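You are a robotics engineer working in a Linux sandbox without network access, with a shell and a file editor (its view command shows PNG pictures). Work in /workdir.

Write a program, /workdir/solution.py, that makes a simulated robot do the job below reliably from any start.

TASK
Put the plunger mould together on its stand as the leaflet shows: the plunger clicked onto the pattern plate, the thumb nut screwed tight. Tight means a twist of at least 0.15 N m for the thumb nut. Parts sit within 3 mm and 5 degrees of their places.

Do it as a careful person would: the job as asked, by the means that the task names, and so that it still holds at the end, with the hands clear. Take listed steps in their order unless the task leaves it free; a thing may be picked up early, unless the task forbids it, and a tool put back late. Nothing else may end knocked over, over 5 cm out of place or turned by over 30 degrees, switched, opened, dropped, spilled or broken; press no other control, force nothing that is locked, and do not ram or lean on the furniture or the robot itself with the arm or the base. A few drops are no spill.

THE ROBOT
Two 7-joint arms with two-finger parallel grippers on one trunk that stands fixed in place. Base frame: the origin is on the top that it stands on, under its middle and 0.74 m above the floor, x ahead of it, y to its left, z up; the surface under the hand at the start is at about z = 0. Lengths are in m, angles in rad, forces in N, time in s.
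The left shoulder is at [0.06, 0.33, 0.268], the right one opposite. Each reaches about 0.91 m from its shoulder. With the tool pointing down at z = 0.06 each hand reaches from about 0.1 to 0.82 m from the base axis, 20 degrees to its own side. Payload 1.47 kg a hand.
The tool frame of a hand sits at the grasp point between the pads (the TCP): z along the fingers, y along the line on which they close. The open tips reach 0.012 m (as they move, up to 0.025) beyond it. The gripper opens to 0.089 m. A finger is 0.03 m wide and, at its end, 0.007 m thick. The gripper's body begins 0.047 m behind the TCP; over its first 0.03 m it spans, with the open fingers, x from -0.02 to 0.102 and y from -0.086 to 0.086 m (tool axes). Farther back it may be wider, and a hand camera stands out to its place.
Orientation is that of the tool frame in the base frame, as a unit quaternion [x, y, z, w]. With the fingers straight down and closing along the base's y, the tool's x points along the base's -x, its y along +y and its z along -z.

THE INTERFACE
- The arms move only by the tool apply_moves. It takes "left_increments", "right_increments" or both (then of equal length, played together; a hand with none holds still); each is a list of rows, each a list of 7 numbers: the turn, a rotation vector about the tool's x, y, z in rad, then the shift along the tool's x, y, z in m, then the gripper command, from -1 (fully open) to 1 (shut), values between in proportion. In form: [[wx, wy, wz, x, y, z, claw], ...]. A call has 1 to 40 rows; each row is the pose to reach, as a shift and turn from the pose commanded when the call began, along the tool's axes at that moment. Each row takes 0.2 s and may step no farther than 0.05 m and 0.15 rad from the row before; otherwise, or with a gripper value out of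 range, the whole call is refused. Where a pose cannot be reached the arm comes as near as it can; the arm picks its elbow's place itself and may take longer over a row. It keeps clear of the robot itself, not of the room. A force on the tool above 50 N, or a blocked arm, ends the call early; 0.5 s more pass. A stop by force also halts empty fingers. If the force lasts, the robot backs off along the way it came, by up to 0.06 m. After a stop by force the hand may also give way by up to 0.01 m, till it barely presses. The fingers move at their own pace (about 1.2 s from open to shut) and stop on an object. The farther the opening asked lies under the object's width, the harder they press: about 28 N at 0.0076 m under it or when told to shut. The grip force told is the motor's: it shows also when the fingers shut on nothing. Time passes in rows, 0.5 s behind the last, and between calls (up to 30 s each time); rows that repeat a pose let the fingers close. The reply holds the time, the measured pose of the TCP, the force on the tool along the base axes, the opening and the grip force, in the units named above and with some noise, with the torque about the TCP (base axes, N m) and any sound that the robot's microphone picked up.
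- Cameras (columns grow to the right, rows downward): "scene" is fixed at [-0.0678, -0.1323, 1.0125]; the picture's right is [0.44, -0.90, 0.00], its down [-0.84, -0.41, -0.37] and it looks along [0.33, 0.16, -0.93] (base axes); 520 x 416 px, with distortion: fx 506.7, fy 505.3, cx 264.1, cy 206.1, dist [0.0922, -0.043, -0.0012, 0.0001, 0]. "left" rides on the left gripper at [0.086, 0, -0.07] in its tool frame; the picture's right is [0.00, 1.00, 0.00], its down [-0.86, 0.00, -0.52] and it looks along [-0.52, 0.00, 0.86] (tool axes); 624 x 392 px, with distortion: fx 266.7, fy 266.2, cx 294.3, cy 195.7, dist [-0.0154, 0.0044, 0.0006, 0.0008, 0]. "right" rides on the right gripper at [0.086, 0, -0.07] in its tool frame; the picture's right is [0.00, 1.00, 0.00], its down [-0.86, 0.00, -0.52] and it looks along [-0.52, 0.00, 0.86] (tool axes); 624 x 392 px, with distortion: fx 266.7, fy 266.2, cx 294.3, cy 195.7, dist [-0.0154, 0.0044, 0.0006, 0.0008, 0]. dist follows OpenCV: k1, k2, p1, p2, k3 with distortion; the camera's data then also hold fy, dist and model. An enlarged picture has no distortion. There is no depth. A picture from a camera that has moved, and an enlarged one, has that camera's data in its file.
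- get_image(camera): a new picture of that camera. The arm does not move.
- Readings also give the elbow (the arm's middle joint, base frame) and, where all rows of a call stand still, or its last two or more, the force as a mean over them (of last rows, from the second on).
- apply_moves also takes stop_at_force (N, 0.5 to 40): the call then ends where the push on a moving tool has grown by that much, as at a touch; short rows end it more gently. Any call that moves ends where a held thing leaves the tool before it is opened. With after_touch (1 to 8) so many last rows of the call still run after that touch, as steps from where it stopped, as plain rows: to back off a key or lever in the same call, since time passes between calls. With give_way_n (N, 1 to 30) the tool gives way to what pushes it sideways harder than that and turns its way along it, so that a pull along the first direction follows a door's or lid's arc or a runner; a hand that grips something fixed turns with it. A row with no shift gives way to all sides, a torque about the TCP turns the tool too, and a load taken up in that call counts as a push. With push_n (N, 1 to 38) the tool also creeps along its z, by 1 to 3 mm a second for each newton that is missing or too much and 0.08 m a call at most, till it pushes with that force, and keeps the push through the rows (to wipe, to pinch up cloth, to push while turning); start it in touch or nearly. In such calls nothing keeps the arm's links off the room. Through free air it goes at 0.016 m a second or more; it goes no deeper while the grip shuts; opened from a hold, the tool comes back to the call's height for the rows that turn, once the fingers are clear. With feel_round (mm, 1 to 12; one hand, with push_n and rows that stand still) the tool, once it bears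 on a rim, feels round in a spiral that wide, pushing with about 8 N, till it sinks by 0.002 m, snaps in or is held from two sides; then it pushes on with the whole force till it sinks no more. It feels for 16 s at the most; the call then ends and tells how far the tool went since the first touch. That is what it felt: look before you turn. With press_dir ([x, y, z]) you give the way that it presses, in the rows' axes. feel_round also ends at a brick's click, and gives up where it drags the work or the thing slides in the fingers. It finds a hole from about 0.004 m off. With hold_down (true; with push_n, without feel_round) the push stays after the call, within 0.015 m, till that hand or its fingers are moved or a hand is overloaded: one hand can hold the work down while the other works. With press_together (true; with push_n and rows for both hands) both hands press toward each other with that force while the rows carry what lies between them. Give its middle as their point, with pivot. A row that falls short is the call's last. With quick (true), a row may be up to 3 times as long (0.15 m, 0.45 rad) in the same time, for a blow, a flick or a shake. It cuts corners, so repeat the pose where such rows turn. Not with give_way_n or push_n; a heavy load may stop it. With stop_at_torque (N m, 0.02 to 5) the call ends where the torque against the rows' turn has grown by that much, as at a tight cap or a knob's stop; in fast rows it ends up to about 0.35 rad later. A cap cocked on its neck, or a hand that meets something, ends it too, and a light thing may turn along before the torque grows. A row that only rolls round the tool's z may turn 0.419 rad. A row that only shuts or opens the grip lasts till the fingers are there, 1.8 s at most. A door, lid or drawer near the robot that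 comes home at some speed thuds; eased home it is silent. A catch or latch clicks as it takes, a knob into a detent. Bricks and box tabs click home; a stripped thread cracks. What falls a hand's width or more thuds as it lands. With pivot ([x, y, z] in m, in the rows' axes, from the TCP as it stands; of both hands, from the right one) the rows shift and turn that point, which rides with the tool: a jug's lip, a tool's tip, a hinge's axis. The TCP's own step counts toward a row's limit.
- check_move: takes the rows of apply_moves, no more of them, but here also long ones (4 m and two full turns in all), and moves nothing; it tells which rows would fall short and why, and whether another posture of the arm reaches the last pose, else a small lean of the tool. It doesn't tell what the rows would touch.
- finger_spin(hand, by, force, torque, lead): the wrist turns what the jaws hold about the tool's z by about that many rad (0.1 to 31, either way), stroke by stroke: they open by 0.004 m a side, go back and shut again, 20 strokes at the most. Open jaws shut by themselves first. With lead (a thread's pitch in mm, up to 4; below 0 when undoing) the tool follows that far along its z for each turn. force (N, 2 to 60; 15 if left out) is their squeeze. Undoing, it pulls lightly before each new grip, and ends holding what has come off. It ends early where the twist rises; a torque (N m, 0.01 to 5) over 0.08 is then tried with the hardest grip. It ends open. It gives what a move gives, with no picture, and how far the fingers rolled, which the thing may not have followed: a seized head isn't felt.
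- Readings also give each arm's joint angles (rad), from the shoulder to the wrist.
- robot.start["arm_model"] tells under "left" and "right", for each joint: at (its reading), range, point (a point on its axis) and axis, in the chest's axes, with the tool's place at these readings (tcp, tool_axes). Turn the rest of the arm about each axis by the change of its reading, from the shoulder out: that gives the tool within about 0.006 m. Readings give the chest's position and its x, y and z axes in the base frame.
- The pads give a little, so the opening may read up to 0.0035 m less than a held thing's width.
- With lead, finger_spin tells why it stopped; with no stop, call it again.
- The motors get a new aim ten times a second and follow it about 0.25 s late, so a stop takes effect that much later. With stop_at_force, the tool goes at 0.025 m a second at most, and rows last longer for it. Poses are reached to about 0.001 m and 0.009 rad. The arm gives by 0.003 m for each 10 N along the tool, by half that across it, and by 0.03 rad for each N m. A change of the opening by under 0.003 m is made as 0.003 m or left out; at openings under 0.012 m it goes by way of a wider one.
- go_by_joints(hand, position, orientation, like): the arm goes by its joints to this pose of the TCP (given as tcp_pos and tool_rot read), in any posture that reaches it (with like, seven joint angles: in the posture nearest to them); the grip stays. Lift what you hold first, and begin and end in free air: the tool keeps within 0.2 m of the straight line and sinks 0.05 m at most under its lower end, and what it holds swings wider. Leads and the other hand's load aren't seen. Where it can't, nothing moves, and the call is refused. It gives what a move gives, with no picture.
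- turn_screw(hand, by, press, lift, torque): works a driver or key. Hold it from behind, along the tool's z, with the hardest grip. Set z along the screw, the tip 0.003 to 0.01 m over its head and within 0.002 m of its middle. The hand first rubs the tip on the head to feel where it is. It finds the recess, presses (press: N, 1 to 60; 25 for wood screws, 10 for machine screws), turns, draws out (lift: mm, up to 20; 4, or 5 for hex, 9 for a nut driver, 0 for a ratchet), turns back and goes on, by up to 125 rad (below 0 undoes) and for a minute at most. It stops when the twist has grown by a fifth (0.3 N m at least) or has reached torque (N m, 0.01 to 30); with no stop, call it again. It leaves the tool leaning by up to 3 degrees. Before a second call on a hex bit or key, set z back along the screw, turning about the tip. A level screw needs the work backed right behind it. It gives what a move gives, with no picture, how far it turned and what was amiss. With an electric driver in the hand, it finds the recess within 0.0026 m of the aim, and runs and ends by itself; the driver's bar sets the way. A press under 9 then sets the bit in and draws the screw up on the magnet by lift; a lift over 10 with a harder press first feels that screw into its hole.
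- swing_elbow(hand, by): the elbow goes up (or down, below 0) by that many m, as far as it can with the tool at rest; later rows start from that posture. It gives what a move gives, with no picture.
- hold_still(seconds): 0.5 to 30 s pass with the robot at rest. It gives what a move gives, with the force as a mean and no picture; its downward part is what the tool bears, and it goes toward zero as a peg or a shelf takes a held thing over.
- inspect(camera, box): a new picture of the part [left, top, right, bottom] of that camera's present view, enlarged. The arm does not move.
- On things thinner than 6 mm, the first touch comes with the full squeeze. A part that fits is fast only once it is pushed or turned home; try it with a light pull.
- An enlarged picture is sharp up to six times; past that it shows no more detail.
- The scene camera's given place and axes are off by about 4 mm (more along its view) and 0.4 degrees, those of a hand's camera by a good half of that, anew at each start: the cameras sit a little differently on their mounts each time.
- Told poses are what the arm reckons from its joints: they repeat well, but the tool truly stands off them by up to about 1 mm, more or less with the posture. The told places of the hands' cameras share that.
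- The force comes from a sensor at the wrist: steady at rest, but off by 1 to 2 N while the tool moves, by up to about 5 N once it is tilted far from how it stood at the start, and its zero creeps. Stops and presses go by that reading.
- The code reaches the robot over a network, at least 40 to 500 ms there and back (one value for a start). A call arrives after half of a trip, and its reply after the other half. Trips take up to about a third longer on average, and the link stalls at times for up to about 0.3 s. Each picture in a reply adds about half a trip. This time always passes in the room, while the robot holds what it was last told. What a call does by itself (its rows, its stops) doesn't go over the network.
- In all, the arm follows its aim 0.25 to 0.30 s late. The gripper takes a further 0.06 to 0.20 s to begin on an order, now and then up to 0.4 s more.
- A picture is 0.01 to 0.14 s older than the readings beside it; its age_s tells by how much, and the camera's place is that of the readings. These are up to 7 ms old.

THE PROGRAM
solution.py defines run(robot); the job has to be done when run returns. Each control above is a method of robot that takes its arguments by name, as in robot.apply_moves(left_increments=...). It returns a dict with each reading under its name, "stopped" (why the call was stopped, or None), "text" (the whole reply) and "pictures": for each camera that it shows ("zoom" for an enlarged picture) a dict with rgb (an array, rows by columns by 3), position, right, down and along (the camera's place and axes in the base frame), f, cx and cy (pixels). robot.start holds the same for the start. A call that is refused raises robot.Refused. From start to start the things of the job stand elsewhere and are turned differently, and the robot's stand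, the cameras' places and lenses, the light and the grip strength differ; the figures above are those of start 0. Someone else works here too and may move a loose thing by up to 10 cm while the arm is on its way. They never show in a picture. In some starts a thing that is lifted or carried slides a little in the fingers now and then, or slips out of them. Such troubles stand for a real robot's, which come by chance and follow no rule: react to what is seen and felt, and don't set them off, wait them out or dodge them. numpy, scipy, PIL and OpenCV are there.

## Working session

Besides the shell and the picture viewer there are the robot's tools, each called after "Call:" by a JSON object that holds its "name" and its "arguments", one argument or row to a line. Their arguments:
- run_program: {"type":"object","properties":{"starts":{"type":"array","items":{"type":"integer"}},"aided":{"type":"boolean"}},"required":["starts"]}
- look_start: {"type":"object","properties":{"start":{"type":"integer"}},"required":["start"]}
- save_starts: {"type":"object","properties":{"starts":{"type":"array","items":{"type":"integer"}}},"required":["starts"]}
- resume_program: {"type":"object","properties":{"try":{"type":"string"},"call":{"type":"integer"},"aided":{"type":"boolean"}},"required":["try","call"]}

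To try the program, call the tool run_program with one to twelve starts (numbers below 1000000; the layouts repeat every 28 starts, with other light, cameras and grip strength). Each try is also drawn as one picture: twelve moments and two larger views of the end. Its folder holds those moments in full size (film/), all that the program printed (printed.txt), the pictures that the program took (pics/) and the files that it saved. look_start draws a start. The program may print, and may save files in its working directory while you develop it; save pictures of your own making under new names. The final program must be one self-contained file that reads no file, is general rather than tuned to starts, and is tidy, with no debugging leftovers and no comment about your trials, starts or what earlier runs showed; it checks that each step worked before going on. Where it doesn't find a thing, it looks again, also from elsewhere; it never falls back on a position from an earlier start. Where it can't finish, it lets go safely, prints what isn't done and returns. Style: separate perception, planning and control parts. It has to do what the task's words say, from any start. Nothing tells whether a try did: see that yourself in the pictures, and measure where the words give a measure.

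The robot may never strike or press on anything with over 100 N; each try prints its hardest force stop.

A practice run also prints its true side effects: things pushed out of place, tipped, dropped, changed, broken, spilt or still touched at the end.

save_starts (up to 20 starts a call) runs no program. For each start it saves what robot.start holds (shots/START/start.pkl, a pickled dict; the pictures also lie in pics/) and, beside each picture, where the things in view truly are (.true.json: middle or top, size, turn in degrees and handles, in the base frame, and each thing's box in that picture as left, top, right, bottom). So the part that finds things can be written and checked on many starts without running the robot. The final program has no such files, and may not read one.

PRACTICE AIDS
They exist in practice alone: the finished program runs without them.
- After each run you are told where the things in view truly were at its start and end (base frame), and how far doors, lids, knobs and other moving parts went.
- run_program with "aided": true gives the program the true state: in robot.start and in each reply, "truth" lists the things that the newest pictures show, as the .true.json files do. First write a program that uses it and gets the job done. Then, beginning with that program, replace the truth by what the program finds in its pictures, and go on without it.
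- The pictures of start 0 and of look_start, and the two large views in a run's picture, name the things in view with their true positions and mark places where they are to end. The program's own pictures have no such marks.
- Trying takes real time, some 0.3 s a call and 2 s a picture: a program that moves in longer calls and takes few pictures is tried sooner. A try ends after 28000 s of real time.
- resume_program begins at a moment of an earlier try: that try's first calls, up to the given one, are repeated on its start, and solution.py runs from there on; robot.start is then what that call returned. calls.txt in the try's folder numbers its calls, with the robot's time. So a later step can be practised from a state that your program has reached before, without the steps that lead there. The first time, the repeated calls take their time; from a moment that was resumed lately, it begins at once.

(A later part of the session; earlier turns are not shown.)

Call:
{"name": "run_program", "arguments": {
  "starts": [140,141,142,143,144,145,146,147,148,149,150,151]
}}

```text
start 140: the program ran to its end; ended at 660 s after 440 calls; force stops 0; side effects: none; picture: runs/045_start140/film.png
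truly, at the start (base frame, m): mould stand middle [0.204, -0.061, 0.026], turned -71.0 degrees; pattern plate middle [0.133, 0.096, 0.01], turned 44.0 degrees; mould barrel middle [0.435, 0.006, 0.037], turned -175.0 degrees; coil spring middle [0.371, -0.149, 0.023], turned -141.0 degrees; spring collar middle [0.251, -0.164, 0.005], turned 29.0 degrees; cross handle middle [0.221, -0.277, 0.007], turned -170.0 degrees; plunger middle [0.146, 0.2, 0.014], turned -114.0 degrees; thumb nut middle [0.37, 0.041, 0.01], turned 131.0 degrees; peg block middle [0.33, -0.21, 0.014], turned -90.0 degrees; leaflet middle [0.606, 0.039, 0.133], turned -93.0 degrees
truly, at the end (base frame, m): mould stand middle [0.204, -0.061, 0.026], turned -71.0 degrees; pattern plate middle [0.204, -0.062, 0.058], turned -86.0 degrees; mould barrel middle [0.204, -0.063, 0.051], turned -116.0 degrees; coil spring middle [0.204, -0.062, 0.111], turned 172.0 degrees; spring collar middle [0.204, -0.062, 0.138], turned 42.0 degrees; cross handle middle [0.204, -0.063, 0.151], turned -140.0 degrees; plunger middle [0.204, -0.062, 0.115], turned 130.0 degrees; thumb nut middle [0.204, -0.063, 0.167], turned -161.0 degrees; peg block middle [0.33, -0.21, 0.014], turned -90.0 degrees; leaflet middle [0.606, 0.039, 0.133], turned -93.0 degrees
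The mould is put together and the thumb nut is tight.

start 141: the program ran to its end; ended at 921 s after 589 calls; force stops 0; side effects: none; picture: runs/045_start141/film.png
truly, at the start (base frame, m): mould stand middle [0.162, -0.123, 0.026], turned 55.0 degrees; pattern plate middle [0.279, -0.031, 0.01], turned 156.0 degrees; mould barrel middle [0.337, -0.124, 0.037], turned 50.0 degrees; coil spring middle [0.122, -0.024, 0.023], turned -155.0 degrees; spring collar middle [0.17, -0.236, 0.005], turned 60.0 degrees; cross handle middle [0.238, -0.348, 0.007], turned -108.0 degrees; plunger middle [0.123, 0.141, 0.014], turned 148.0 degrees; thumb nut middle [0.061, -0.137, 0.01], turned -133.0 degrees; leaflet middle [0.564, -0.053, 0.133], turned -96.0 degrees; sealed corn starch tub middle [0.6, -0.6, 0.064], turned -90.0 degrees; peg block middle [0.28, -0.26, 0.014], turned -90.0 degrees
truly, at the end (base frame, m): mould stand middle [0.162, -0.123, 0.026], turned 55.0 degrees; mould barrel middle [0.162, -0.123, 0.051], turned -25.0 degrees; coil spring middle [0.163, -0.123, 0.111], turned 174.0 degrees; spring collar middle [0.163, -0.123, 0.138], turned -12.0 degrees; cross handle middle [0.163, -0.123, 0.151], turned 137.0 degrees; plunger middle [0.163, -0.123, 0.115], turned 136.0 degrees; thumb nut middle [0.163, -0.123, 0.167], turned -1.0 degrees; leaflet middle [0.564, -0.053, 0.133], turned -96.0 degrees; sealed corn starch tub middle [0.6, -0.6, 0.064], turned -90.0 degrees; peg block middle [0.28, -0.26, 0.014], turned -90.0 degrees
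A step went wrong: the plunger slipped out of the fingers.
A step went wrong: the left arm finds no way to the barrel.
A step went wrong: the thumb nut has slid in the fingers.
The mould is put together and the thumb nut is tight.

start 142: the program ran to its end; ended at 863 s after 559 calls; force stops 0; side effects: none; picture: runs/045_start142/film.png
truly, at the start (base frame, m): mould stand middle [0.219, 0.075, 0.026], turned 52.0 degrees; pattern plate middle [0.162, 0.304, 0.01], turned -93.0 degrees; mould barrel middle [0.15, 0.207, 0.037], turned -61.0 degrees; coil spring middle [0.194, -0.106, 0.023], turned 95.0 degrees; spring collar middle [0.23, -0.149, 0.005], turned -8.0 degrees; cross handle middle [0.252, -0.263, 0.007], turned -102.0 degrees; plunger middle [0.285, 0.259, 0.014], turned -157.0 degrees; thumb nut middle [0.352, -0.033, 0.01], turned -2.0 degrees; leaflet middle [0.551, -0.066, 0.133], turned -71.0 degrees; peg block middle [0.28, -0.06, 0.014], turned -90.0 degrees
truly, at the end (base frame, m): mould stand middle [0.219, 0.075, 0.026], turned 52.0 degrees; pattern plate middle [0.219, 0.074, 0.058], turned 106.0 degrees; mould barrel middle [0.219, 0.074, 0.051], turned 28.0 degrees; coil spring middle [0.219, 0.075, 0.111], turned 79.0 degrees; spring collar middle [0.219, 0.075, 0.138], turned 20.0 degrees; cross handle middle [0.219, 0.074, 0.151], turned 128.0 degrees; plunger middle [0.219, 0.074, 0.115], turned 128.0 degrees; thumb nut middle [0.219, 0.074, 0.167], turned 1.0 degrees; leaflet middle [0.551, -0.066, 0.133], turned -71.0 degrees; peg block middle [0.28, -0.06, 0.014], turned -90.0 degrees
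A step went wrong: the plunger slipped out of the fingers.
The mould is put together and the thumb nut is tight.

start 143: the program ran to its end; ended at 1141 s after 657 calls; force stops 0; side effects: none; picture: runs/045_start143/film.png
truly, at the start (base frame, m): mould stand middle [0.095, 0.065, 0.026], turned -49.0 degrees; pattern plate middle [0.465, 0.365, 0.01], turned 132.0 degrees; mould barrel middle [0.399, 0.276, 0.037], turned -113.0 degrees; coil spring middle [0.267, 0.164, 0.008], turned -62.0 degrees; spring collar middle [0.483, 0.232, 0.005], turned 24.0 degrees; cross handle middle [0.317, 0.231, 0.007], turned -57.0 degrees; plunger middle [0.278, 0.38, 0.014], turned -80.0 degrees; thumb nut middle [0.157, 0.328, 0.01], turned -155.0 degrees; leaflet middle [0.553, 0.088, 0.133], turned -131.0 degrees; peg block middle [0.212, 0.155, 0.014], turned -155.0 degrees
truly, at the end (base frame, m): mould stand middle [0.095, 0.065, 0.026], turned -49.0 degrees; mould barrel middle [0.094, 0.064, 0.051], turned 126.0 degrees; coil spring middle [0.094, 0.064, 0.111], turned -156.0 degrees; spring collar middle [0.095, 0.065, 0.138], turned -98.0 degrees; cross handle middle [0.095, 0.064, 0.151], turned -157.0 degrees; plunger middle [0.095, 0.064, 0.115], turned -66.0 degrees; thumb nut middle [0.095, 0.064, 0.167], turned 106.0 degrees; leaflet middle [0.553, 0.088, 0.133], turned -131.0 degrees; peg block middle [0.211, 0.155, 0.014], turned -156.0 degrees
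A step went wrong: the fingers missed the thumb nut.
A step went wrong: the left arm falls short of a pose.
A step went wrong: the left arm falls short of a pose.
A step went wrong: the left arm falls short of a pose.
The mould is put together and the thumb nut is tight.

start 144: the program ran to its end; ended at 778 s after 509 calls; force stops 0; side effects: none; picture: runs/045_start144/film.png
truly, at the start (base frame, m): mould stand middle [0.27, -0.169, 0.026], turned 11.0 degrees; pattern plate middle [0.125, 0.003, 0.01], turned -36.0 degrees; mould barrel middle [0.421, -0.259, 0.037], turned -119.0 degrees; coil spring middle [0.232, -0.301, 0.023], turned -38.0 degrees; spring collar middle [0.282, -0.083, 0.005], turned 47.0 degrees; cross handle middle [0.184, -0.322, 0.007], turned -101.0 degrees; plunger middle [0.437, -0.028, 0.014], turned 19.0 degrees; thumb nut middle [0.4, -0.336, 0.01], turned 105.0 degrees; peg block middle [0.33, -0.31, 0.014], turned -90.0 degrees; leaflet middle [0.618, -0.211, 0.133], turned -86.0 degrees; sealed corn starch tub middle [0.65, -0.65, 0.064], turned -90.0 degrees
truly, at the end (base frame, m): mould stand middle [0.27, -0.169, 0.026], turned 10.0 degrees; pattern plate middle [0.271, -0.17, 0.058], turned -106.0 degrees; mould barrel middle [0.271, -0.17, 0.051], turned -178.0 degrees; spring collar middle [0.271, -0.17, 0.138], turned 19.0 degrees; cross handle middle [0.271, -0.169, 0.151], turned -44.0 degrees; plunger middle [0.271, -0.17, 0.115], turned -134.0 degrees; thumb nut middle [0.271, -0.17, 0.167], turned 100.0 degrees; leaflet middle [0.618, -0.211, 0.133], turned -86.0 degrees; peg block middle [0.33, -0.31, 0.014], turned -90.0 degrees; sealed corn starch tub middle [0.65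, -0.65, 0.064], turned -90.0 degrees
A step went wrong: the fingers missed the pattern plate.
The mould is put together and the thumb nut is tight.

start 145: the program ran to its end; ended at 738 s after 500 calls; force stops 0; side effects: none; picture: runs/045_start145/film.png
truly, at the start (base frame, m): mould stand middle [0.272, -0.215, 0.026], turned 93.0 degrees; mould barrel middle [0.423, -0.059, 0.037], turned -30.0 degrees; coil spring middle [0.135, -0.251, 0.023], turned -47.0 degrees; spring collar middle [0.176, -0.199, 0.005], turned 113.0 degrees; cross handle middle [0.312, -0.442, 0.007], turned 44.0 degrees; plunger middle [0.217, -0.083, 0.014], turned -117.0 degrees; thumb nut middle [0.229, -0.134, 0.01], turned -80.0 degrees; leaflet middle [0.627, -0.129, 0.133], turned -99.0 degrees; peg block middle [0.33, -0.31, 0.014], turned -90.0 degrees; sealed corn starch tub middle [0.65, -0.65, 0.064], turned -90.0 degrees
truly, at the end (base frame, m): mould stand middle [0.272, -0.215, 0.026], turned 93.0 degrees; pattern plate middle [0.272, -0.215, 0.058], turned 29.0 degrees; mould barrel middle [0.272, -0.215, 0.051], turned -77.0 degrees; coil spring middle [0.273, -0.215, 0.111], turned -64.0 degrees; spring collar middle [0.272, -0.215, 0.138], turned -174.0 degrees; cross handle middle [0.272, -0.215, 0.151], turned -59.0 degrees; plunger middle [0.272, -0.215, 0.115], turned 120.0 degrees; thumb nut middle [0.272, -0.215, 0.167], turned 73.0 degrees; leaflet middle [0.627, -0.129, 0.133], turned -99.0 degrees; peg block middle [0.33, -0.31, 0.014], turned -90.0 degrees; sealed corn starch tub middle [0.65, -0.65, 0.064], turned -90.0 degrees
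The mould is put together and the thumb nut is tight.

start 146: the program ran to its end; ended at 961 s after 614 calls; force stops 0; side effects: none; picture: runs/045_start146/film.png
truly, at the start (base frame, m): mould stand middle [0.394, 0.277, 0.026], turned 135.0 degrees; pattern plate middle [0.262, 0.194, 0.01], turned -164.0 degrees; mould barrel middle [0.55, 0.399, 0.037], turned 16.0 degrees; coil spring middle [0.18, 0.046, 0.023], turned -44.0 degrees; spring collar middle [0.231, 0.271, 0.005], turned -77.0 degrees; cross handle middle [0.113, 0.108, 0.007], turned -158.0 degrees; plunger middle [0.403, 0.448, 0.014], turned 81.0 degrees; leaflet middle [0.534, 0.007, 0.133], turned -149.0 degrees; peg block middle [0.226, 0.113, 0.014], turned -135.0 degrees
truly, at the end (base frame, m): mould stand middle [0.394, 0.277, 0.026], turned 135.0 degrees; pattern plate middle [0.394, 0.276, 0.058], turned 44.0 degrees; mould barrel middle [0.395, 0.276, 0.051], turned 92.0 degrees; coil spring middle [0.395, 0.276, 0.111], turned 62.0 degrees; spring collar middle [0.395, 0.276, 0.138], turned -106.0 degrees; cross handle middle [0.394, 0.276, 0.151], turned 31.0 degrees; plunger middle [0.394, 0.276, 0.115], turned -63.0 degrees; thumb nut middle [0.394, 0.276, 0.167], turned 93.0 degrees; leaflet middle [0.534, 0.007, 0.133], turned -149.0 degrees; peg block middle [0.226, 0.113, 0.014], turned -135.0 degrees
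A step went wrong: the pattern plate is no longer on the stand.
A step went wrong: the pattern plate slipped out of the fingers.
The mould is put together and the thumb nut is tight.

start 147: the program ran to its end; ended at 849 s after 498 calls; force stops 0; side effects: none; picture: runs/045_start147/film.png
truly, at the start (base frame, m): mould stand middle [0.331, 0.15, 0.026], turned -53.0 degrees; pattern plate middle [0.327, -0.018, 0.01], turned 54.0 degrees; mould barrel middle [0.357, 0.286, 0.037], turned 73.0 degrees; coil spring middle [0.274, 0.28, 0.023], turned 20.0 degrees; spring collar middle [0.123, -0.058, 0.005], turned -75.0 degrees; cross handle middle [0.095, 0.115, 0.007], turned 116.0 degrees; plunger middle [0.488, 0.317, 0.014], turned 120.0 degrees; thumb nut middle [0.251, 0.109, 0.01], turned -77.0 degrees; leaflet middle [0.599, 0.034, 0.133], turned -133.0 degrees; peg block middle [0.226, 0.042, 0.014], turned -135.0 degrees
truly, at the end (base frame, m): mould stand middle [0.331, 0.15, 0.026], turned -53.0 degrees; mould barrel middle [0.332, 0.15, 0.051], turned 40.0 degrees; coil spring middle [0.332, 0.15, 0.111], turned 17.0 degrees; spring collar middle [0.332, 0.15, 0.138], turned -64.0 degrees; cross handle middle [0.332, 0.149, 0.151], turned 71.0 degrees; plunger middle [0.332, 0.149, 0.115], turned 67.0 degrees; thumb nut middle [0.332, 0.149, 0.167], turned -101.0 degrees; leaflet middle [0.599, 0.034, 0.133], turned -133.0 degrees; peg block middle [0.226, 0.042, 0.014], turned -135.0 degrees
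The mould is put together and the thumb nut is tight.

start 148: the program ran to its end; ended at 725 s after 489 calls; force stops 0; side effects: none; picture: runs/045_start148/film.png
truly, at the start (base frame, m): mould stand middle [0.427, 0.199, 0.026], turned -89.0 degrees; pattern plate middle [0.377, 0.309, 0.01], turned 80.0 degrees; mould barrel middle [0.256, 0.203, 0.037], turned 37.0 degrees; coil spring middle [0.294, 0.262, 0.023], turned 43.0 degrees; spring collar middle [0.134, 0.228, 0.005], turned 23.0 degrees; cross handle middle [0.259, 0.36, 0.007], turned -21.0 degrees; plunger middle [0.461, 0.431, 0.014], turned 41.0 degrees; thumb nut middle [0.167, 0.326, 0.01], turned -61.0 degrees; leaflet middle [0.53, 0.008, 0.133], turned -136.0 degrees; peg block middle [0.226, 0.113, 0.014], turned -135.0 degrees
truly, at the end (base frame, m): mould stand middle [0.427, 0.199, 0.026], turned -89.0 degrees; mould barrel middle [0.428, 0.199, 0.051], turned 82.0 degrees; coil spring middle [0.428, 0.199, 0.111], turned 36.0 degrees; spring collar middle [0.428, 0.199, 0.138], turned -6.0 degrees; cross handle middle [0.428, 0.198, 0.151], turned -137.0 degrees; plunger middle [0.428, 0.198, 0.115], turned -138.0 degrees; thumb nut middle [0.428, 0.198, 0.167], turned 83.0 degrees; leaflet middle [0.53, 0.008, 0.133], turned -136.0 degrees; peg block middle [0.226, 0.113, 0.014], turned -135.0 degrees
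The mould is put together and the thumb nut is tight.

start 149: the program ran to its end; ended at 753 s after 489 calls; force stops 0; side effects: none; picture: runs/045_start149/film.png
truly, at the start (base frame, m): mould stand middle [0.176, 0.276, 0.026], turned 60.0 degrees; pattern plate middle [0.286, 0.366, 0.01], turned -121.0 degrees; mould barrel middle [0.414, 0.184, 0.037], turned 97.0 degrees; coil spring middle [0.165, -0.04, 0.023], turned 121.0 degrees; spring collar middle [0.048, 0.078, 0.005], turned 113.0 degrees; cross handle middle [0.287, 0.196, 0.007], turned -81.0 degrees; plunger middle [0.42, 0.401, 0.014], turned 67.0 degrees; thumb nut middle [0.164, 0.074, 0.01], turned 136.0 degrees; leaflet middle [0.56, 0.073, 0.133], turned -142.0 degrees; peg block middle [0.226, 0.113, 0.014], turned -135.0 degrees
truly, at the end (base frame, m): mould stand middle [0.206, 0.259, 0.026], turned 60.0 degrees; pattern plate middle [0.206, 0.26, 0.058], turned -138.0 degrees; mould barrel middle [0.206, 0.26, 0.051], turned -68.0 degrees; coil spring middle [0.206, 0.26, 0.111], turned 62.0 degrees; spring collar middle [0.206, 0.259, 0.138], turned 8.0 degrees; cross handle middle [0.206, 0.26, 0.151], turned 108.0 degrees; plunger middle [0.206, 0.26, 0.115], turned 17.0 degrees; thumb nut middle [0.206, 0.26, 0.167], turned -99.0 degrees; leaflet middle [0.56, 0.073, 0.133], turned -142.0 degrees; peg block middle [0.226, 0.113, 0.014], turned -135.0 degrees
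The mould is put together and the thumb nut is tight.

start 150: the program ran to its end; ended at 779 s after 490 calls; force stops 0; side effects: none; picture: runs/045_start150/film.png
truly, at the start (base frame, m): mould stand middle [0.188, 0.13, 0.026], turned 7.0 degrees; pattern plate middle [0.151, 0.267, 0.01], turned -70.0 degrees; mould barrel middle [0.414, 0.142, 0.037], turned 120.0 degrees; coil spring middle [0.212, -0.025, 0.023], turned -85.0 degrees; spring collar middle [0.127, -0.093, 0.005], turned -90.0 degrees; cross handle middle [0.422, -0.101, 0.007], turned 173.0 degrees; plunger middle [0.327, 0.298, 0.014], turned -94.0 degrees; thumb nut middle [0.213, 0.027, 0.01], turned 122.0 degrees; leaflet middle [0.583, 0.097, 0.133], turned -90.0 degrees; peg block middle [0.33, -0.06, 0.014], turned -90.0 degrees
truly, at the end (base frame, m): mould stand middle [0.188, 0.131, 0.026], turned 7.0 degrees; mould barrel middle [0.187, 0.13, 0.051], turned 7.0 degrees; spring collar middle [0.187, 0.131, 0.138], turned -89.0 degrees; cross handle middle [0.187, 0.13, 0.151], turned -141.0 degrees; plunger middle [0.187, 0.131, 0.115], turned -51.0 degrees; thumb nut middle [0.187, 0.131, 0.167], turned 93.0 degrees; leaflet middle [0.583, 0.097, 0.133], turned -90.0 degrees; peg block middle [0.33, -0.06, 0.014], turned -90.0 degrees
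The mould is put together and the thumb nut is tight.

start 151: the program ran to its end; ended at 759 s after 451 calls; force stops 0; side effects: none; picture: runs/045_start151/film.png
truly, at the start (base frame, m): mould stand middle [0.193, -0.152, 0.026], turned 57.0 degrees; pattern plate middle [0.143, 0.245, 0.01], turned -49.0 degrees; mould barrel middle [0.409, 0.157, 0.037], turned 118.0 degrees; coil spring middle [0.373, -0.159, 0.023], turned -91.0 degrees; spring collar middle [0.288, 0.159, 0.005], turned -150.0 degrees; cross handle middle [0.402, 0.011, 0.007], turned 145.0 degrees; plunger middle [0.16, 0.018, 0.014], turned 105.0 degrees; thumb nut middle [0.347, -0.211, 0.01], turned 152.0 degrees; peg block middle [0.33, -0.11, 0.014], turned -90.0 degrees; leaflet middle [0.633, 0.037, 0.133], turned -87.0 degrees; sealed corn starch tub middle [0.65, -0.45, 0.064], turned -90.0 degrees
truly, at the end (base frame, m): mould stand middle [0.193, -0.152, 0.026], turned 57.0 degrees; pattern plate middle [0.192, -0.153, 0.058], turned -109.0 degrees; mould barrel middle [0.192, -0.153, 0.051], turned -171.0 degrees; coil spring middle [0.192, -0.153, 0.111], turned -39.0 degrees; spring collar middle [0.192, -0.152, 0.138], turned 145.0 degrees; cross handle middle [0.192, -0.153, 0.151], turned 14.0 degrees; plunger middle [0.192, -0.153, 0.115], turned -77.0 degrees; thumb nut middle [0.192, -0.153, 0.167], turned 135.0 degrees; peg block middle [0.33, -0.11, 0.014], turned -90.0 degrees; leaflet middle [0.633, 0.037, 0.133], turned -87.0 degrees
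The mould is put together and the thumb nut is tight.
```

View /workdir/runs/045_start150/film.png

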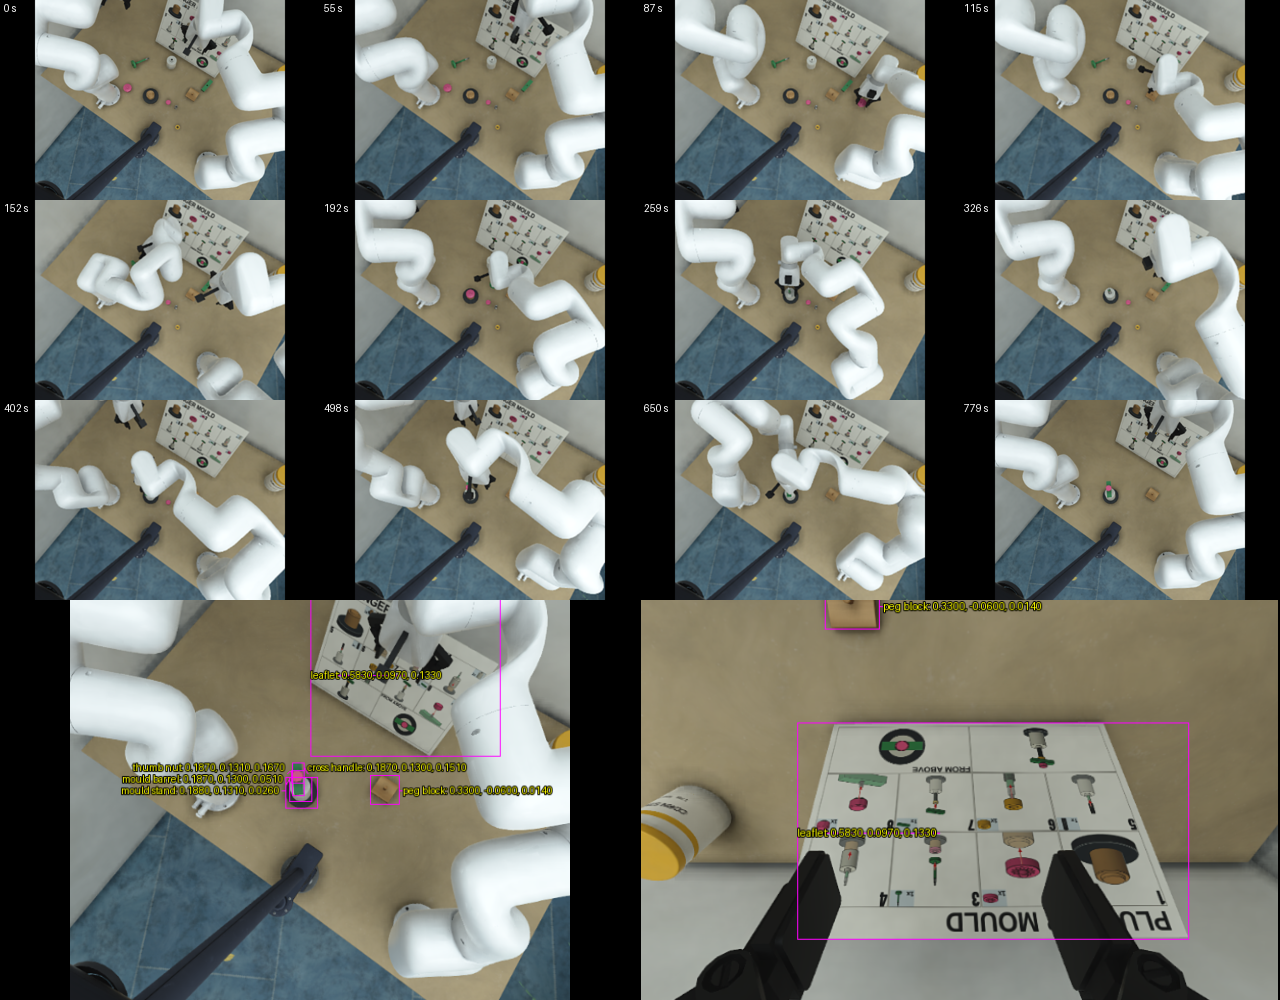

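```bash
cd /workdir; ls runs/045_start143 runs/045_start143/film; cat runs/045_start143/printed.txt; head -c 600 runs/045_start143/calls.txt; ls runs/045_start143/pics | wc -l; ls runs/045_start143/pics | tail -12
```

```text
runs/045_start143:
calls.txt
film
film.png
pics
printed.txt
solution.py

runs/045_start143/film:
00_0s.png
01_57s.png
02_99s.png
03_139s.png
04_196s.png
05_287s.png
06_365s.png
07_508s.png
08_710s.png
09_876s.png
10_1023s.png
11_1141s.png
A step went wrong: the fingers missed the thumb nut.
A step went wrong: the left arm falls short of a pose.
A step went wrong: the left arm falls short of a pose.
A step went wrong: the left arm falls short of a pose.
The mould is put together and the thumb nut is tight.
1 0.9 s apply_moves
2 2.3 s apply_moves
3 3.2 s go_by_joints
4 3.5 s get_image
5 6.2 s go_by_joints
6 6.5 s get_image
7 9.3 s go_by_joints
8 9.5 s get_image
9 12.4 s go_by_joints
10 12.6 s get_image
11 14.2 s go_by_joints
12 14.4 s get_image
13 17.2 s go_by_joints
14 17.4 s get_image
15 20.3 s go_by_joints
16 20.5 s get_image
17 23.4 s go_by_joints
18 23.6 s get_image
19 50.9 s apply_moves
20 52.4 s go_by_joints
21 53.8 s go_by_joints
22 55.0 s hold_still
23 55.2 s inspect
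24 56.9 s apply_moves
25 59.7 s apply_moves
26 61.8 s apply_moves
27 63.2 s apply_moves
28 64.4 s apply_moves
29 66.5 s go190
517_zoom.json
517_zoom.png
518_zoom.json
518_zoom.png
524_zoom.json
524_zoom.png
531_zoom.json
531_zoom.png
703_zoom.json
703_zoom.png
704_zoom.json
704_zoom.png
```

```bash
cd /workdir && cat > fin.py <<'E'
import sys,glob,cv2,numpy as np
tiles=[]
for d in sorted(sum([glob.glob('runs/'+p) for p in sys.argv[2:]],[])):
    z=sorted(glob.glob(d+'/pics/*_zoom.png'),key=lambda f:int(f.split('/')[-1].split('_')[0]))
    im=cv2.imread(z[-2]); h,w=im.shape[:2]; s=min(260/w,400/h); im=cv2.resize(im,None,fx=s,fy=s,interpolation=cv2.INTER_AREA)
    t=np.zeros((400,260,3),np.uint8); t[:im.shape[0],:im.shape[1]]=im[:400,:260]
    cv2.putText(t,d.split('start')[-1],(4,18),0,.6,(0,255,255),2); tiles.append(t)
while len(tiles)%6: tiles.append(0*tiles[0])
cv2.imwrite(sys.argv[1],np.vstack([np.hstack(tiles[i:i+6]) for i in range(0,len(tiles),6)]))
E
python fin.py v/fin045.png "045_*"; awk '{print $1,$2,$4}' runs/045_start143/calls.txt | sed -n 380,520p | tr '\n' ';' | sed 's/apply_moves/am/g;s/go_by_joints/gj/g;s/hold_still/hs/g'
```

```text
380 711.1 gj;381 711.4 get_image;382 714.2 gj;383 714.4 get_image;384 716.3 gj;385 718.1 gj;386 718.3 get_image;387 720.3 gj;388 722.1 gj;389 722.3 get_image;390 732.0 am;391 734.2 gj;392 736.0 gj;393 737.6 gj;394 739.0 gj;395 740.3 gj;396 741.7 gj;397 742.9 hs;398 743.1 inspect;399 745.5 am;400 748.4 am;401 750.0 am;402 751.4 am;403 753.0 am;404 754.4 gj;405 755.9 gj;406 757.0 hs;407 757.3 inspect;408 761.4 am;409 764.8 am;410 767.2 am;411 768.5 am;412 769.9 am;413 771.5 am;414 773.7 am;415 775.8 gj;416 777.5 gj;417 778.6 hs;418 778.9 inspect;419 783.5 gj;420 784.9 gj;421 786.6 am;422 788.3 gj;423 789.9 gj;424 791.1 hs;425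 791.3 inspect;426 793.2 am;427 796.0 am;428 797.5 am;429 798.9 am;430 800.0 am;431 801.3 gj;432 803.1 gj;433 805.0 gj;434 806.1 hs;435 806.4 inspect;436 807.2 inspect;437 809.2 inspect;438 810.9 am;439 812.5 am;440 814.8 am;441 816.5 am;442 819.7 am;443 820.6 am;444 821.6 am;445 822.7 am;446 824.5 am;447 825.7 am;448 826.9 hs;449 827.1 inspect;450 831.1 gj;451 833.3 gj;452 835.4 gj;453 836.6 hs;454 836.9 inspect;455 839.0 inspect;456 839.7 inspect;457 841.2 am;458 843.6 am;459 845.1 am;460 846.5 am;461 847.4 am;462 849.0 am;463 851.7 am;464 853.1 am;465 854.3 am;466 857.0 am;467 858.3 hs;468 858.5 inspect;469 860.7 inspect;470 863.0 am;471 864.7 gj;472 866.7 gj;473 868.7 gj;474 869.9 hs;475 870.1 inspect;476 873.4 am;477 875.8 am;478 877.4 am;479 879.7 gj;480 880.9 hs;481 881.0 inspect;482 883.3 am;483 885.6 am;484 887.2 am;485 888.8 am;486 890.1 am;487 891.7 am;488 893.3 am;489 894.9 am;490 896.2 am;491 897.9 am;492 899.4 am;493 901.0 am;494 902.4 am;495 903.9 am;496 905.5 am;497 907.0 am;498 908.4 am;499 910.0 am;500 911.5 am;501 913.1 am;502 914.5 am;503 916.0 am;504 917.6 am;505 919.2 am;506 920.5 am;507 922.1 am;508 923.6 am;509 925.3 am;510 926.6 am;511 928.2 am;512 929.8 am;513 931.5 am;514 932.8 am;515 934.4 am;516 936.0 am;517 937.5 am;518 938.9 am;519 940.5 am;520 942.0 am;
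```

View /workdir/v/fin045.png

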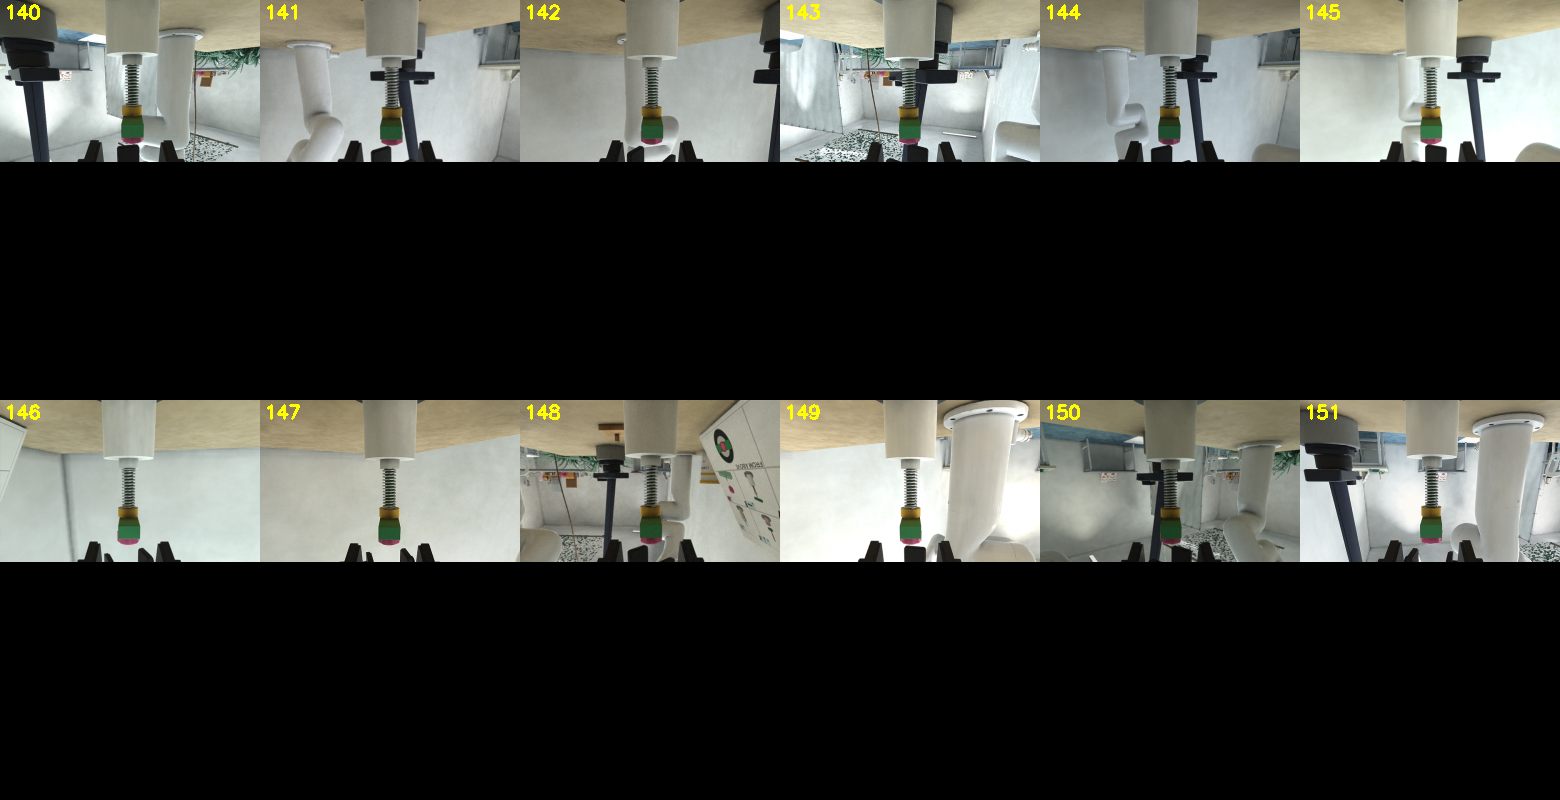

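View /workdir/runs/045_start143/film.png

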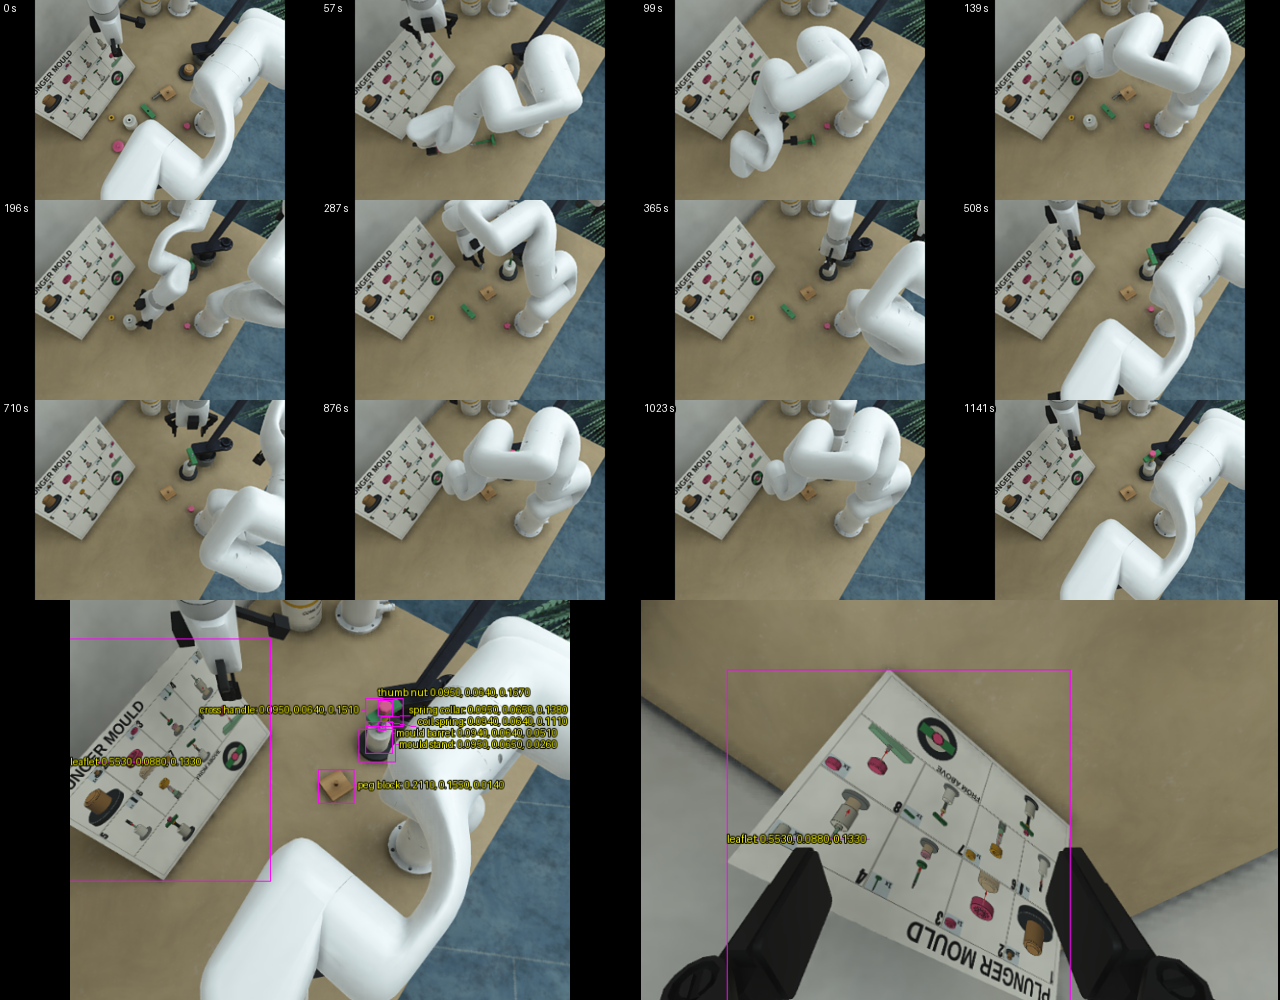

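```bash
cd /workdir && awk '{print $1,int($2),$4}' runs/045_start143/calls.txt | sed -n 225,380p | tr '\n' ';' | sed 's/apply_moves/am/g;s/go_by_joints/gj/g;s/hold_still/hs/g;s/get_image/IM/g;s/inspect/Z/g'; echo; cat hooks.py; cat lg.sh
```

```text
225 439 am;226 443 am;227 444 am;228 445 am;229 447 am;230 448 am;231 449 hs;232 449 Z;233 455 am;234 457 gj;235 459 gj;236 460 gj;237 462 gj;238 464 gj;239 465 gj;240 466 hs;241 467 Z;242 469 am;243 472 am;244 474 am;245 475 am;246 476 am;247 477 am;248 478 am;249 479 am;250 480 am;251 481 am;252 482 am;253 483 am;254 485 gj;255 487 gj;256 489 am;257 491 gj;258 494 gj;259 496 gj;260 498 gj;261 500 am;262 501 gj;263 501 IM;264 504 gj;265 505 IM;266 507 gj;267 508 IM;268 510 gj;269 511 IM;270 512 gj;271 512 IM;272 515 gj;273 515 IM;274 518 gj;275 518 IM;276 521 gj;277 521 IM;278 524 gj;279 526 gj;280 528 gj;281 529 gj;282 530 hs;283 531 Z;284 542 gj;285 544 gj;286 545 gj;287 547 gj;288 549 gj;289 550 gj;290 552 am;291 555 gj;292 557 gj;293 560 gj;294 561 hs;295 561 Z;296 563 am;297 566 gj;298 568 gj;299 569 gj;300 571 gj;301 572 gj;302 574 am;303 575 gj;304 575 IM;305 578 gj;306 578 IM;307 581 gj;308 581 IM;309 584 gj;310 584 IM;311 586 gj;312 586 IM;313 589 gj;314 589 IM;315 592 gj;316 592 IM;317 595 gj;318 595 IM;319 604 am;320 606 gj;321 607 gj;322 609 gj;323 611 gj;324 612 hs;325 612 Z;326 615 am;327 616 gj;328 618 gj;329 620 gj;330 622 gj;331 624 gj;332 626 gj;333 628 gj;334 630 am;335 631 gj;336 631 IM;337 634 gj;338 634 IM;339 637 gj;340 638 IM;341 640 gj;342 640 IM;343 642 gj;344 642 IM;345 645 gj;346 645 IM;347 648 gj;348 648 IM;349 651 gj;350 651 IM;351 661 am;352 662 gj;353 664 gj;354 665 gj;355 667 gj;356 669 gj;357 670 hs;358 670 Z;359 672 am;360 675 gj;361 677 gj;362 680 gj;363 682 gj;364 686 gj;365 688 gj;366 690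 gj;367 692 gj;368 694 gj;369 695 gj;370 697 gj;371 699 am;372 700 gj;373 700 IM;374 703 gj;375 703 IM;376 706 gj;377 706 IM;378 709 gj;379 709 IM;380 711 gj;
import pickle, time, traceback
np.set_printoptions(precision=1, suppress=True, linewidth=200)
NAMES={STAND:'mould stand',PLATE:'pattern plate',PLUNGER:'plunger',BARREL:'mould barrel',SPRING:'coil spring',COLLAR:'spring collar',HANDLE:'cross handle',NUT:'thumb nut',BLOCK:'peg block',TUB:'sealed corn starch tub'}
DEV={'truth':{},'t':0,'n':0,'rec':[],'log':[],'job':None}
def log(*a):
    DEV['log'].append(f"[{DEV['n']} {DEV['t']:.0f}] "+' '.join(map(str,a)))
def say(*a):
    log(*a); print(DEV['log'][-1])
_call=Rig.call
def call(self,control,**kw):
    DEV['n']+=1
    try: r=_call(self,control,**kw)
    except Trouble as e:
        log('REFUSED',control,e,*([kw['hand'],[round(float(x),3) for x in self.arms[kw['hand']].body.joints],[round(x,3) for x in kw['like']],[round(float(x),3) for x in self.arms[other(kw['hand'])].body.joints]] if 'like' in kw else []))
        DEV['refused']=DEV.get('refused',0)+1; raise
    DEV['t']=r.get('t',DEV['t'])
    if 'truth' in r and control in('inspect','get_image'): DEV['truth']={t['name']:t for t in r['truth']}; DEV.setdefault('alltruth',{}).update(DEV['truth'])
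    if control not in('inspect','get_image','hold_still'):
        h=kw.get('hand') or ('left' if 'left_increments' in kw else 'right'); a=self.arms[h]
        extra=[l for l in r['text'].split('\n') if l and not l.startswith(('t:','left_','right_','chest ','head pan','left joints allow','right joints allow','stops so','hardest'))]
        o={k:v for k,v in kw.items() if k in('stop_at_force','push_n','feel_round','stop_at_torque')}
        log(h[0],control[:5],len(kw.get(h+'_increments',[])),o or '','p',a.tool[:3,3]*1000,'F',a.force,'T',(a.torque*100).round(),'g',round(a.body.gap*1000,1),
            *([f"dq {np.abs(a.body.joints-kw['like']).max():.2f}"] if 'like' in kw else []),*[e[:150] for e in extra])
    return r
Rig.call=call
def plain(t): return (t.kind.name,t.frame) if t.kind.name!='finger' else ('finger',t.frame)
def spy(name):
    f=globals()[name]
    def g(picture,part,*a,**k):
        a+=tuple(k.values()); DEV['share']=None; out=f(picture,part,*a)
        ps=part if isinstance(part,list) else [part]
        DEV['rec'].append(dict(fn=name,n=DEV['n'],rgb=picture.rgb,position=picture.position,axes=picture.axes,focal=picture.focal,centre=picture.centre,
            parts=[plain(p) for p in ps],args=[[plain(t) for t in x] if isinstance(x,list) else x for x in a],truth=DEV['truth'],islist=isinstance(part,list)))
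        m=f"{name[8:]} {ps[-1].kind.name} share {DEV['share']:.2f}"
        if isinstance(out,Thing):
            m+=f" moved {(out.middle-part.middle)*1000} tilt {np.degrees(out.tilt):.1f}"
            t=DEV['truth'].get(NAMES.get(out.kind))
            if out.kind is SHANK and 'plunger' in DEV['truth']: m+=f" yawerr {wrap(np.degrees(out.yaw)-DEV['truth']['plunger']['yaw'],90):.0f}"
            if t: m+=f" err {(out.middle-t['centre'])*1000} truetilt {t['tilt']}"+(f" yawerr {wrap(np.degrees(out.yaw)-t['yaw'],180):.0f}" if out.kind.sides else '')
        elif out is not None:
            m+=f" moved {out*1000}"; t=DEV['truth'].get(NAMES.get(ps[-1].kind))
            if t: m+=f" err {(ps[-1].middle+out-t['centre'])*1000}"
        else: m+=' NONE'
        log(m); return out
    globals()[name]=g
_measure=measure
def measure(*a):
    r=_measure(*a); DEV['share']=r[1]; return r
for n in [n for n in list(globals()) if n.startswith('measure_')]: spy(n)
_transfer=Planner.transfer
def transfer(self,part):
    t=_transfer(self,part); log('PLAN',t.pick.part.kind.name,round(np.degrees(t.pick.part.rest)),t.pick.hand,str(t.grip.slant)+'e'*t.grip.by_ends+'t'*t.grip.turning,f'{t.pick.cost:.1f} {t.drop.cost:.1f}','final' if t.final else t.drop.part.middle*1000); return t
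Planner.transfer=transfer
_tight=Planner.tightening
def tightening(self,y):
    h,t=_tight(self,y); log('PLAN hold',h.hand,f'{np.degrees(angle_between(axis_of(h.poses[-1]),-Z)):.0f} {h.cost:.1f} {t.cost:.1f} yaw {np.degrees(y):.0f} to {np.degrees(h.part.yaw):.0f}'); return h,t
Planner.tightening=tightening
_cs=colour_share
def colour_share(p,b,part):
    v=_cs(p,b,part); log('colour',part.kind.name,f'{v:.2f}'); return v
_wl=Planner.workload
def workload(self,st):
    n=len(DEV['log']); v=_wl(self,st); del DEV['log'][n:]; log('workload',st.middle*1000,f'{v:.1f}'); return v
Planner.workload=workload
_ts=Job.take_stock
_vo=Job.views_of
def views_of(arm,shots):
    vs=_vo(arm,shots)
    for v,(d,t,b) in zip(vs,shots): v.raw=({**d,'rgb':cv2.imencode('.png',d['rgb'])[1]},t@arm.mount,arm.balance,b)
    return vs
Job.views_of=staticmethod(views_of)
def take_stock(self,views):
    w=self.world
    if w.mould: DEV.setdefault('stock',[]).append(dict(n=DEV['n'],views=[v.raw for v in views],table=(w.table.edges,w.table.easel),loose=[plain(t) for t in w.loose.values()],mould=[plain(t) for t in w.mould.values()],truth=dict(DEV.get('alltruth',{}))))
    _ts(self,views); T=DEV.get('alltruth',{}); m='STOCK'
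    for k,n in NAMES.items():
        t={**self.world.loose,**self.world.mould}.get(k)
        if n in T and k is not BLOCK and (k in self.world.loose or k is STAND or t is None):
            e=norm(t.middle-T[n]['centre'])*1000 if t else 999
            if e>6: m+=f" {k.name}: err {e:.0f} true {np.array(T[n]['centre'])*1000} tilt {T[n]['tilt']};"
    log(m)
Job.take_stock=take_stock
_init=Trouble.__init__
def init(self,*a): _init(self,*a); log('TROUBLE',*a)
Trouble.__init__=init
_run=run
def run(robot):
    try: _run(robot)
    except Exception: say(traceback.format_exc()[-500:])
    finally:
        print('refused',DEV.get('refused',0),'calls',DEV['n'],'t',DEV['t'],'cpu',round(time.process_time()))
        open('log.txt','w').write('\n'.join(DEV['log'])+'\n')
        for r in DEV['rec']: r['rgb']=cv2.imencode('.png',r['rgb'])[1]
        pickle.dump(DEV['rec'],open('rec.pkl','wb')); pickle.dump(DEV.get('stock',[]),open('stock.pkl','wb'))
_tg=Job.tighten
def tighten(self):
    _tg(self); T=DEV['truth']
    if all(k in T for k in('plunger','cross handle','thumb nut')): print('FINAL yaw',wrap(T['plunger']['yaw']-T['cross handle']['yaw'],90),'nut z',T['thumb nut']['foot_top_z'][0],'last T',[l.split('T [')[1].split(']')[0].split()[-1] for l in DEV['log'] if ' apply 1 ' in l and float(l.split(' g ')[1].split()[0])<30][-5:])
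Job.tighten=tighten
#!/bin/bash
# lg.sh RUN from to
awk -v a=$2 -v b=$3 '{n=substr($1,2)+0} n>=a && n<=b' runs/$1/log.txt | sed "s/'stop_at_force'/sf/; s/'stop_at_torque'/st/; s/stopped in row/STOP/; s/ (\(left\|right\) hand)//; s/apply/ap/; s/  */ /g" | cut -c1-${4:-130}
```

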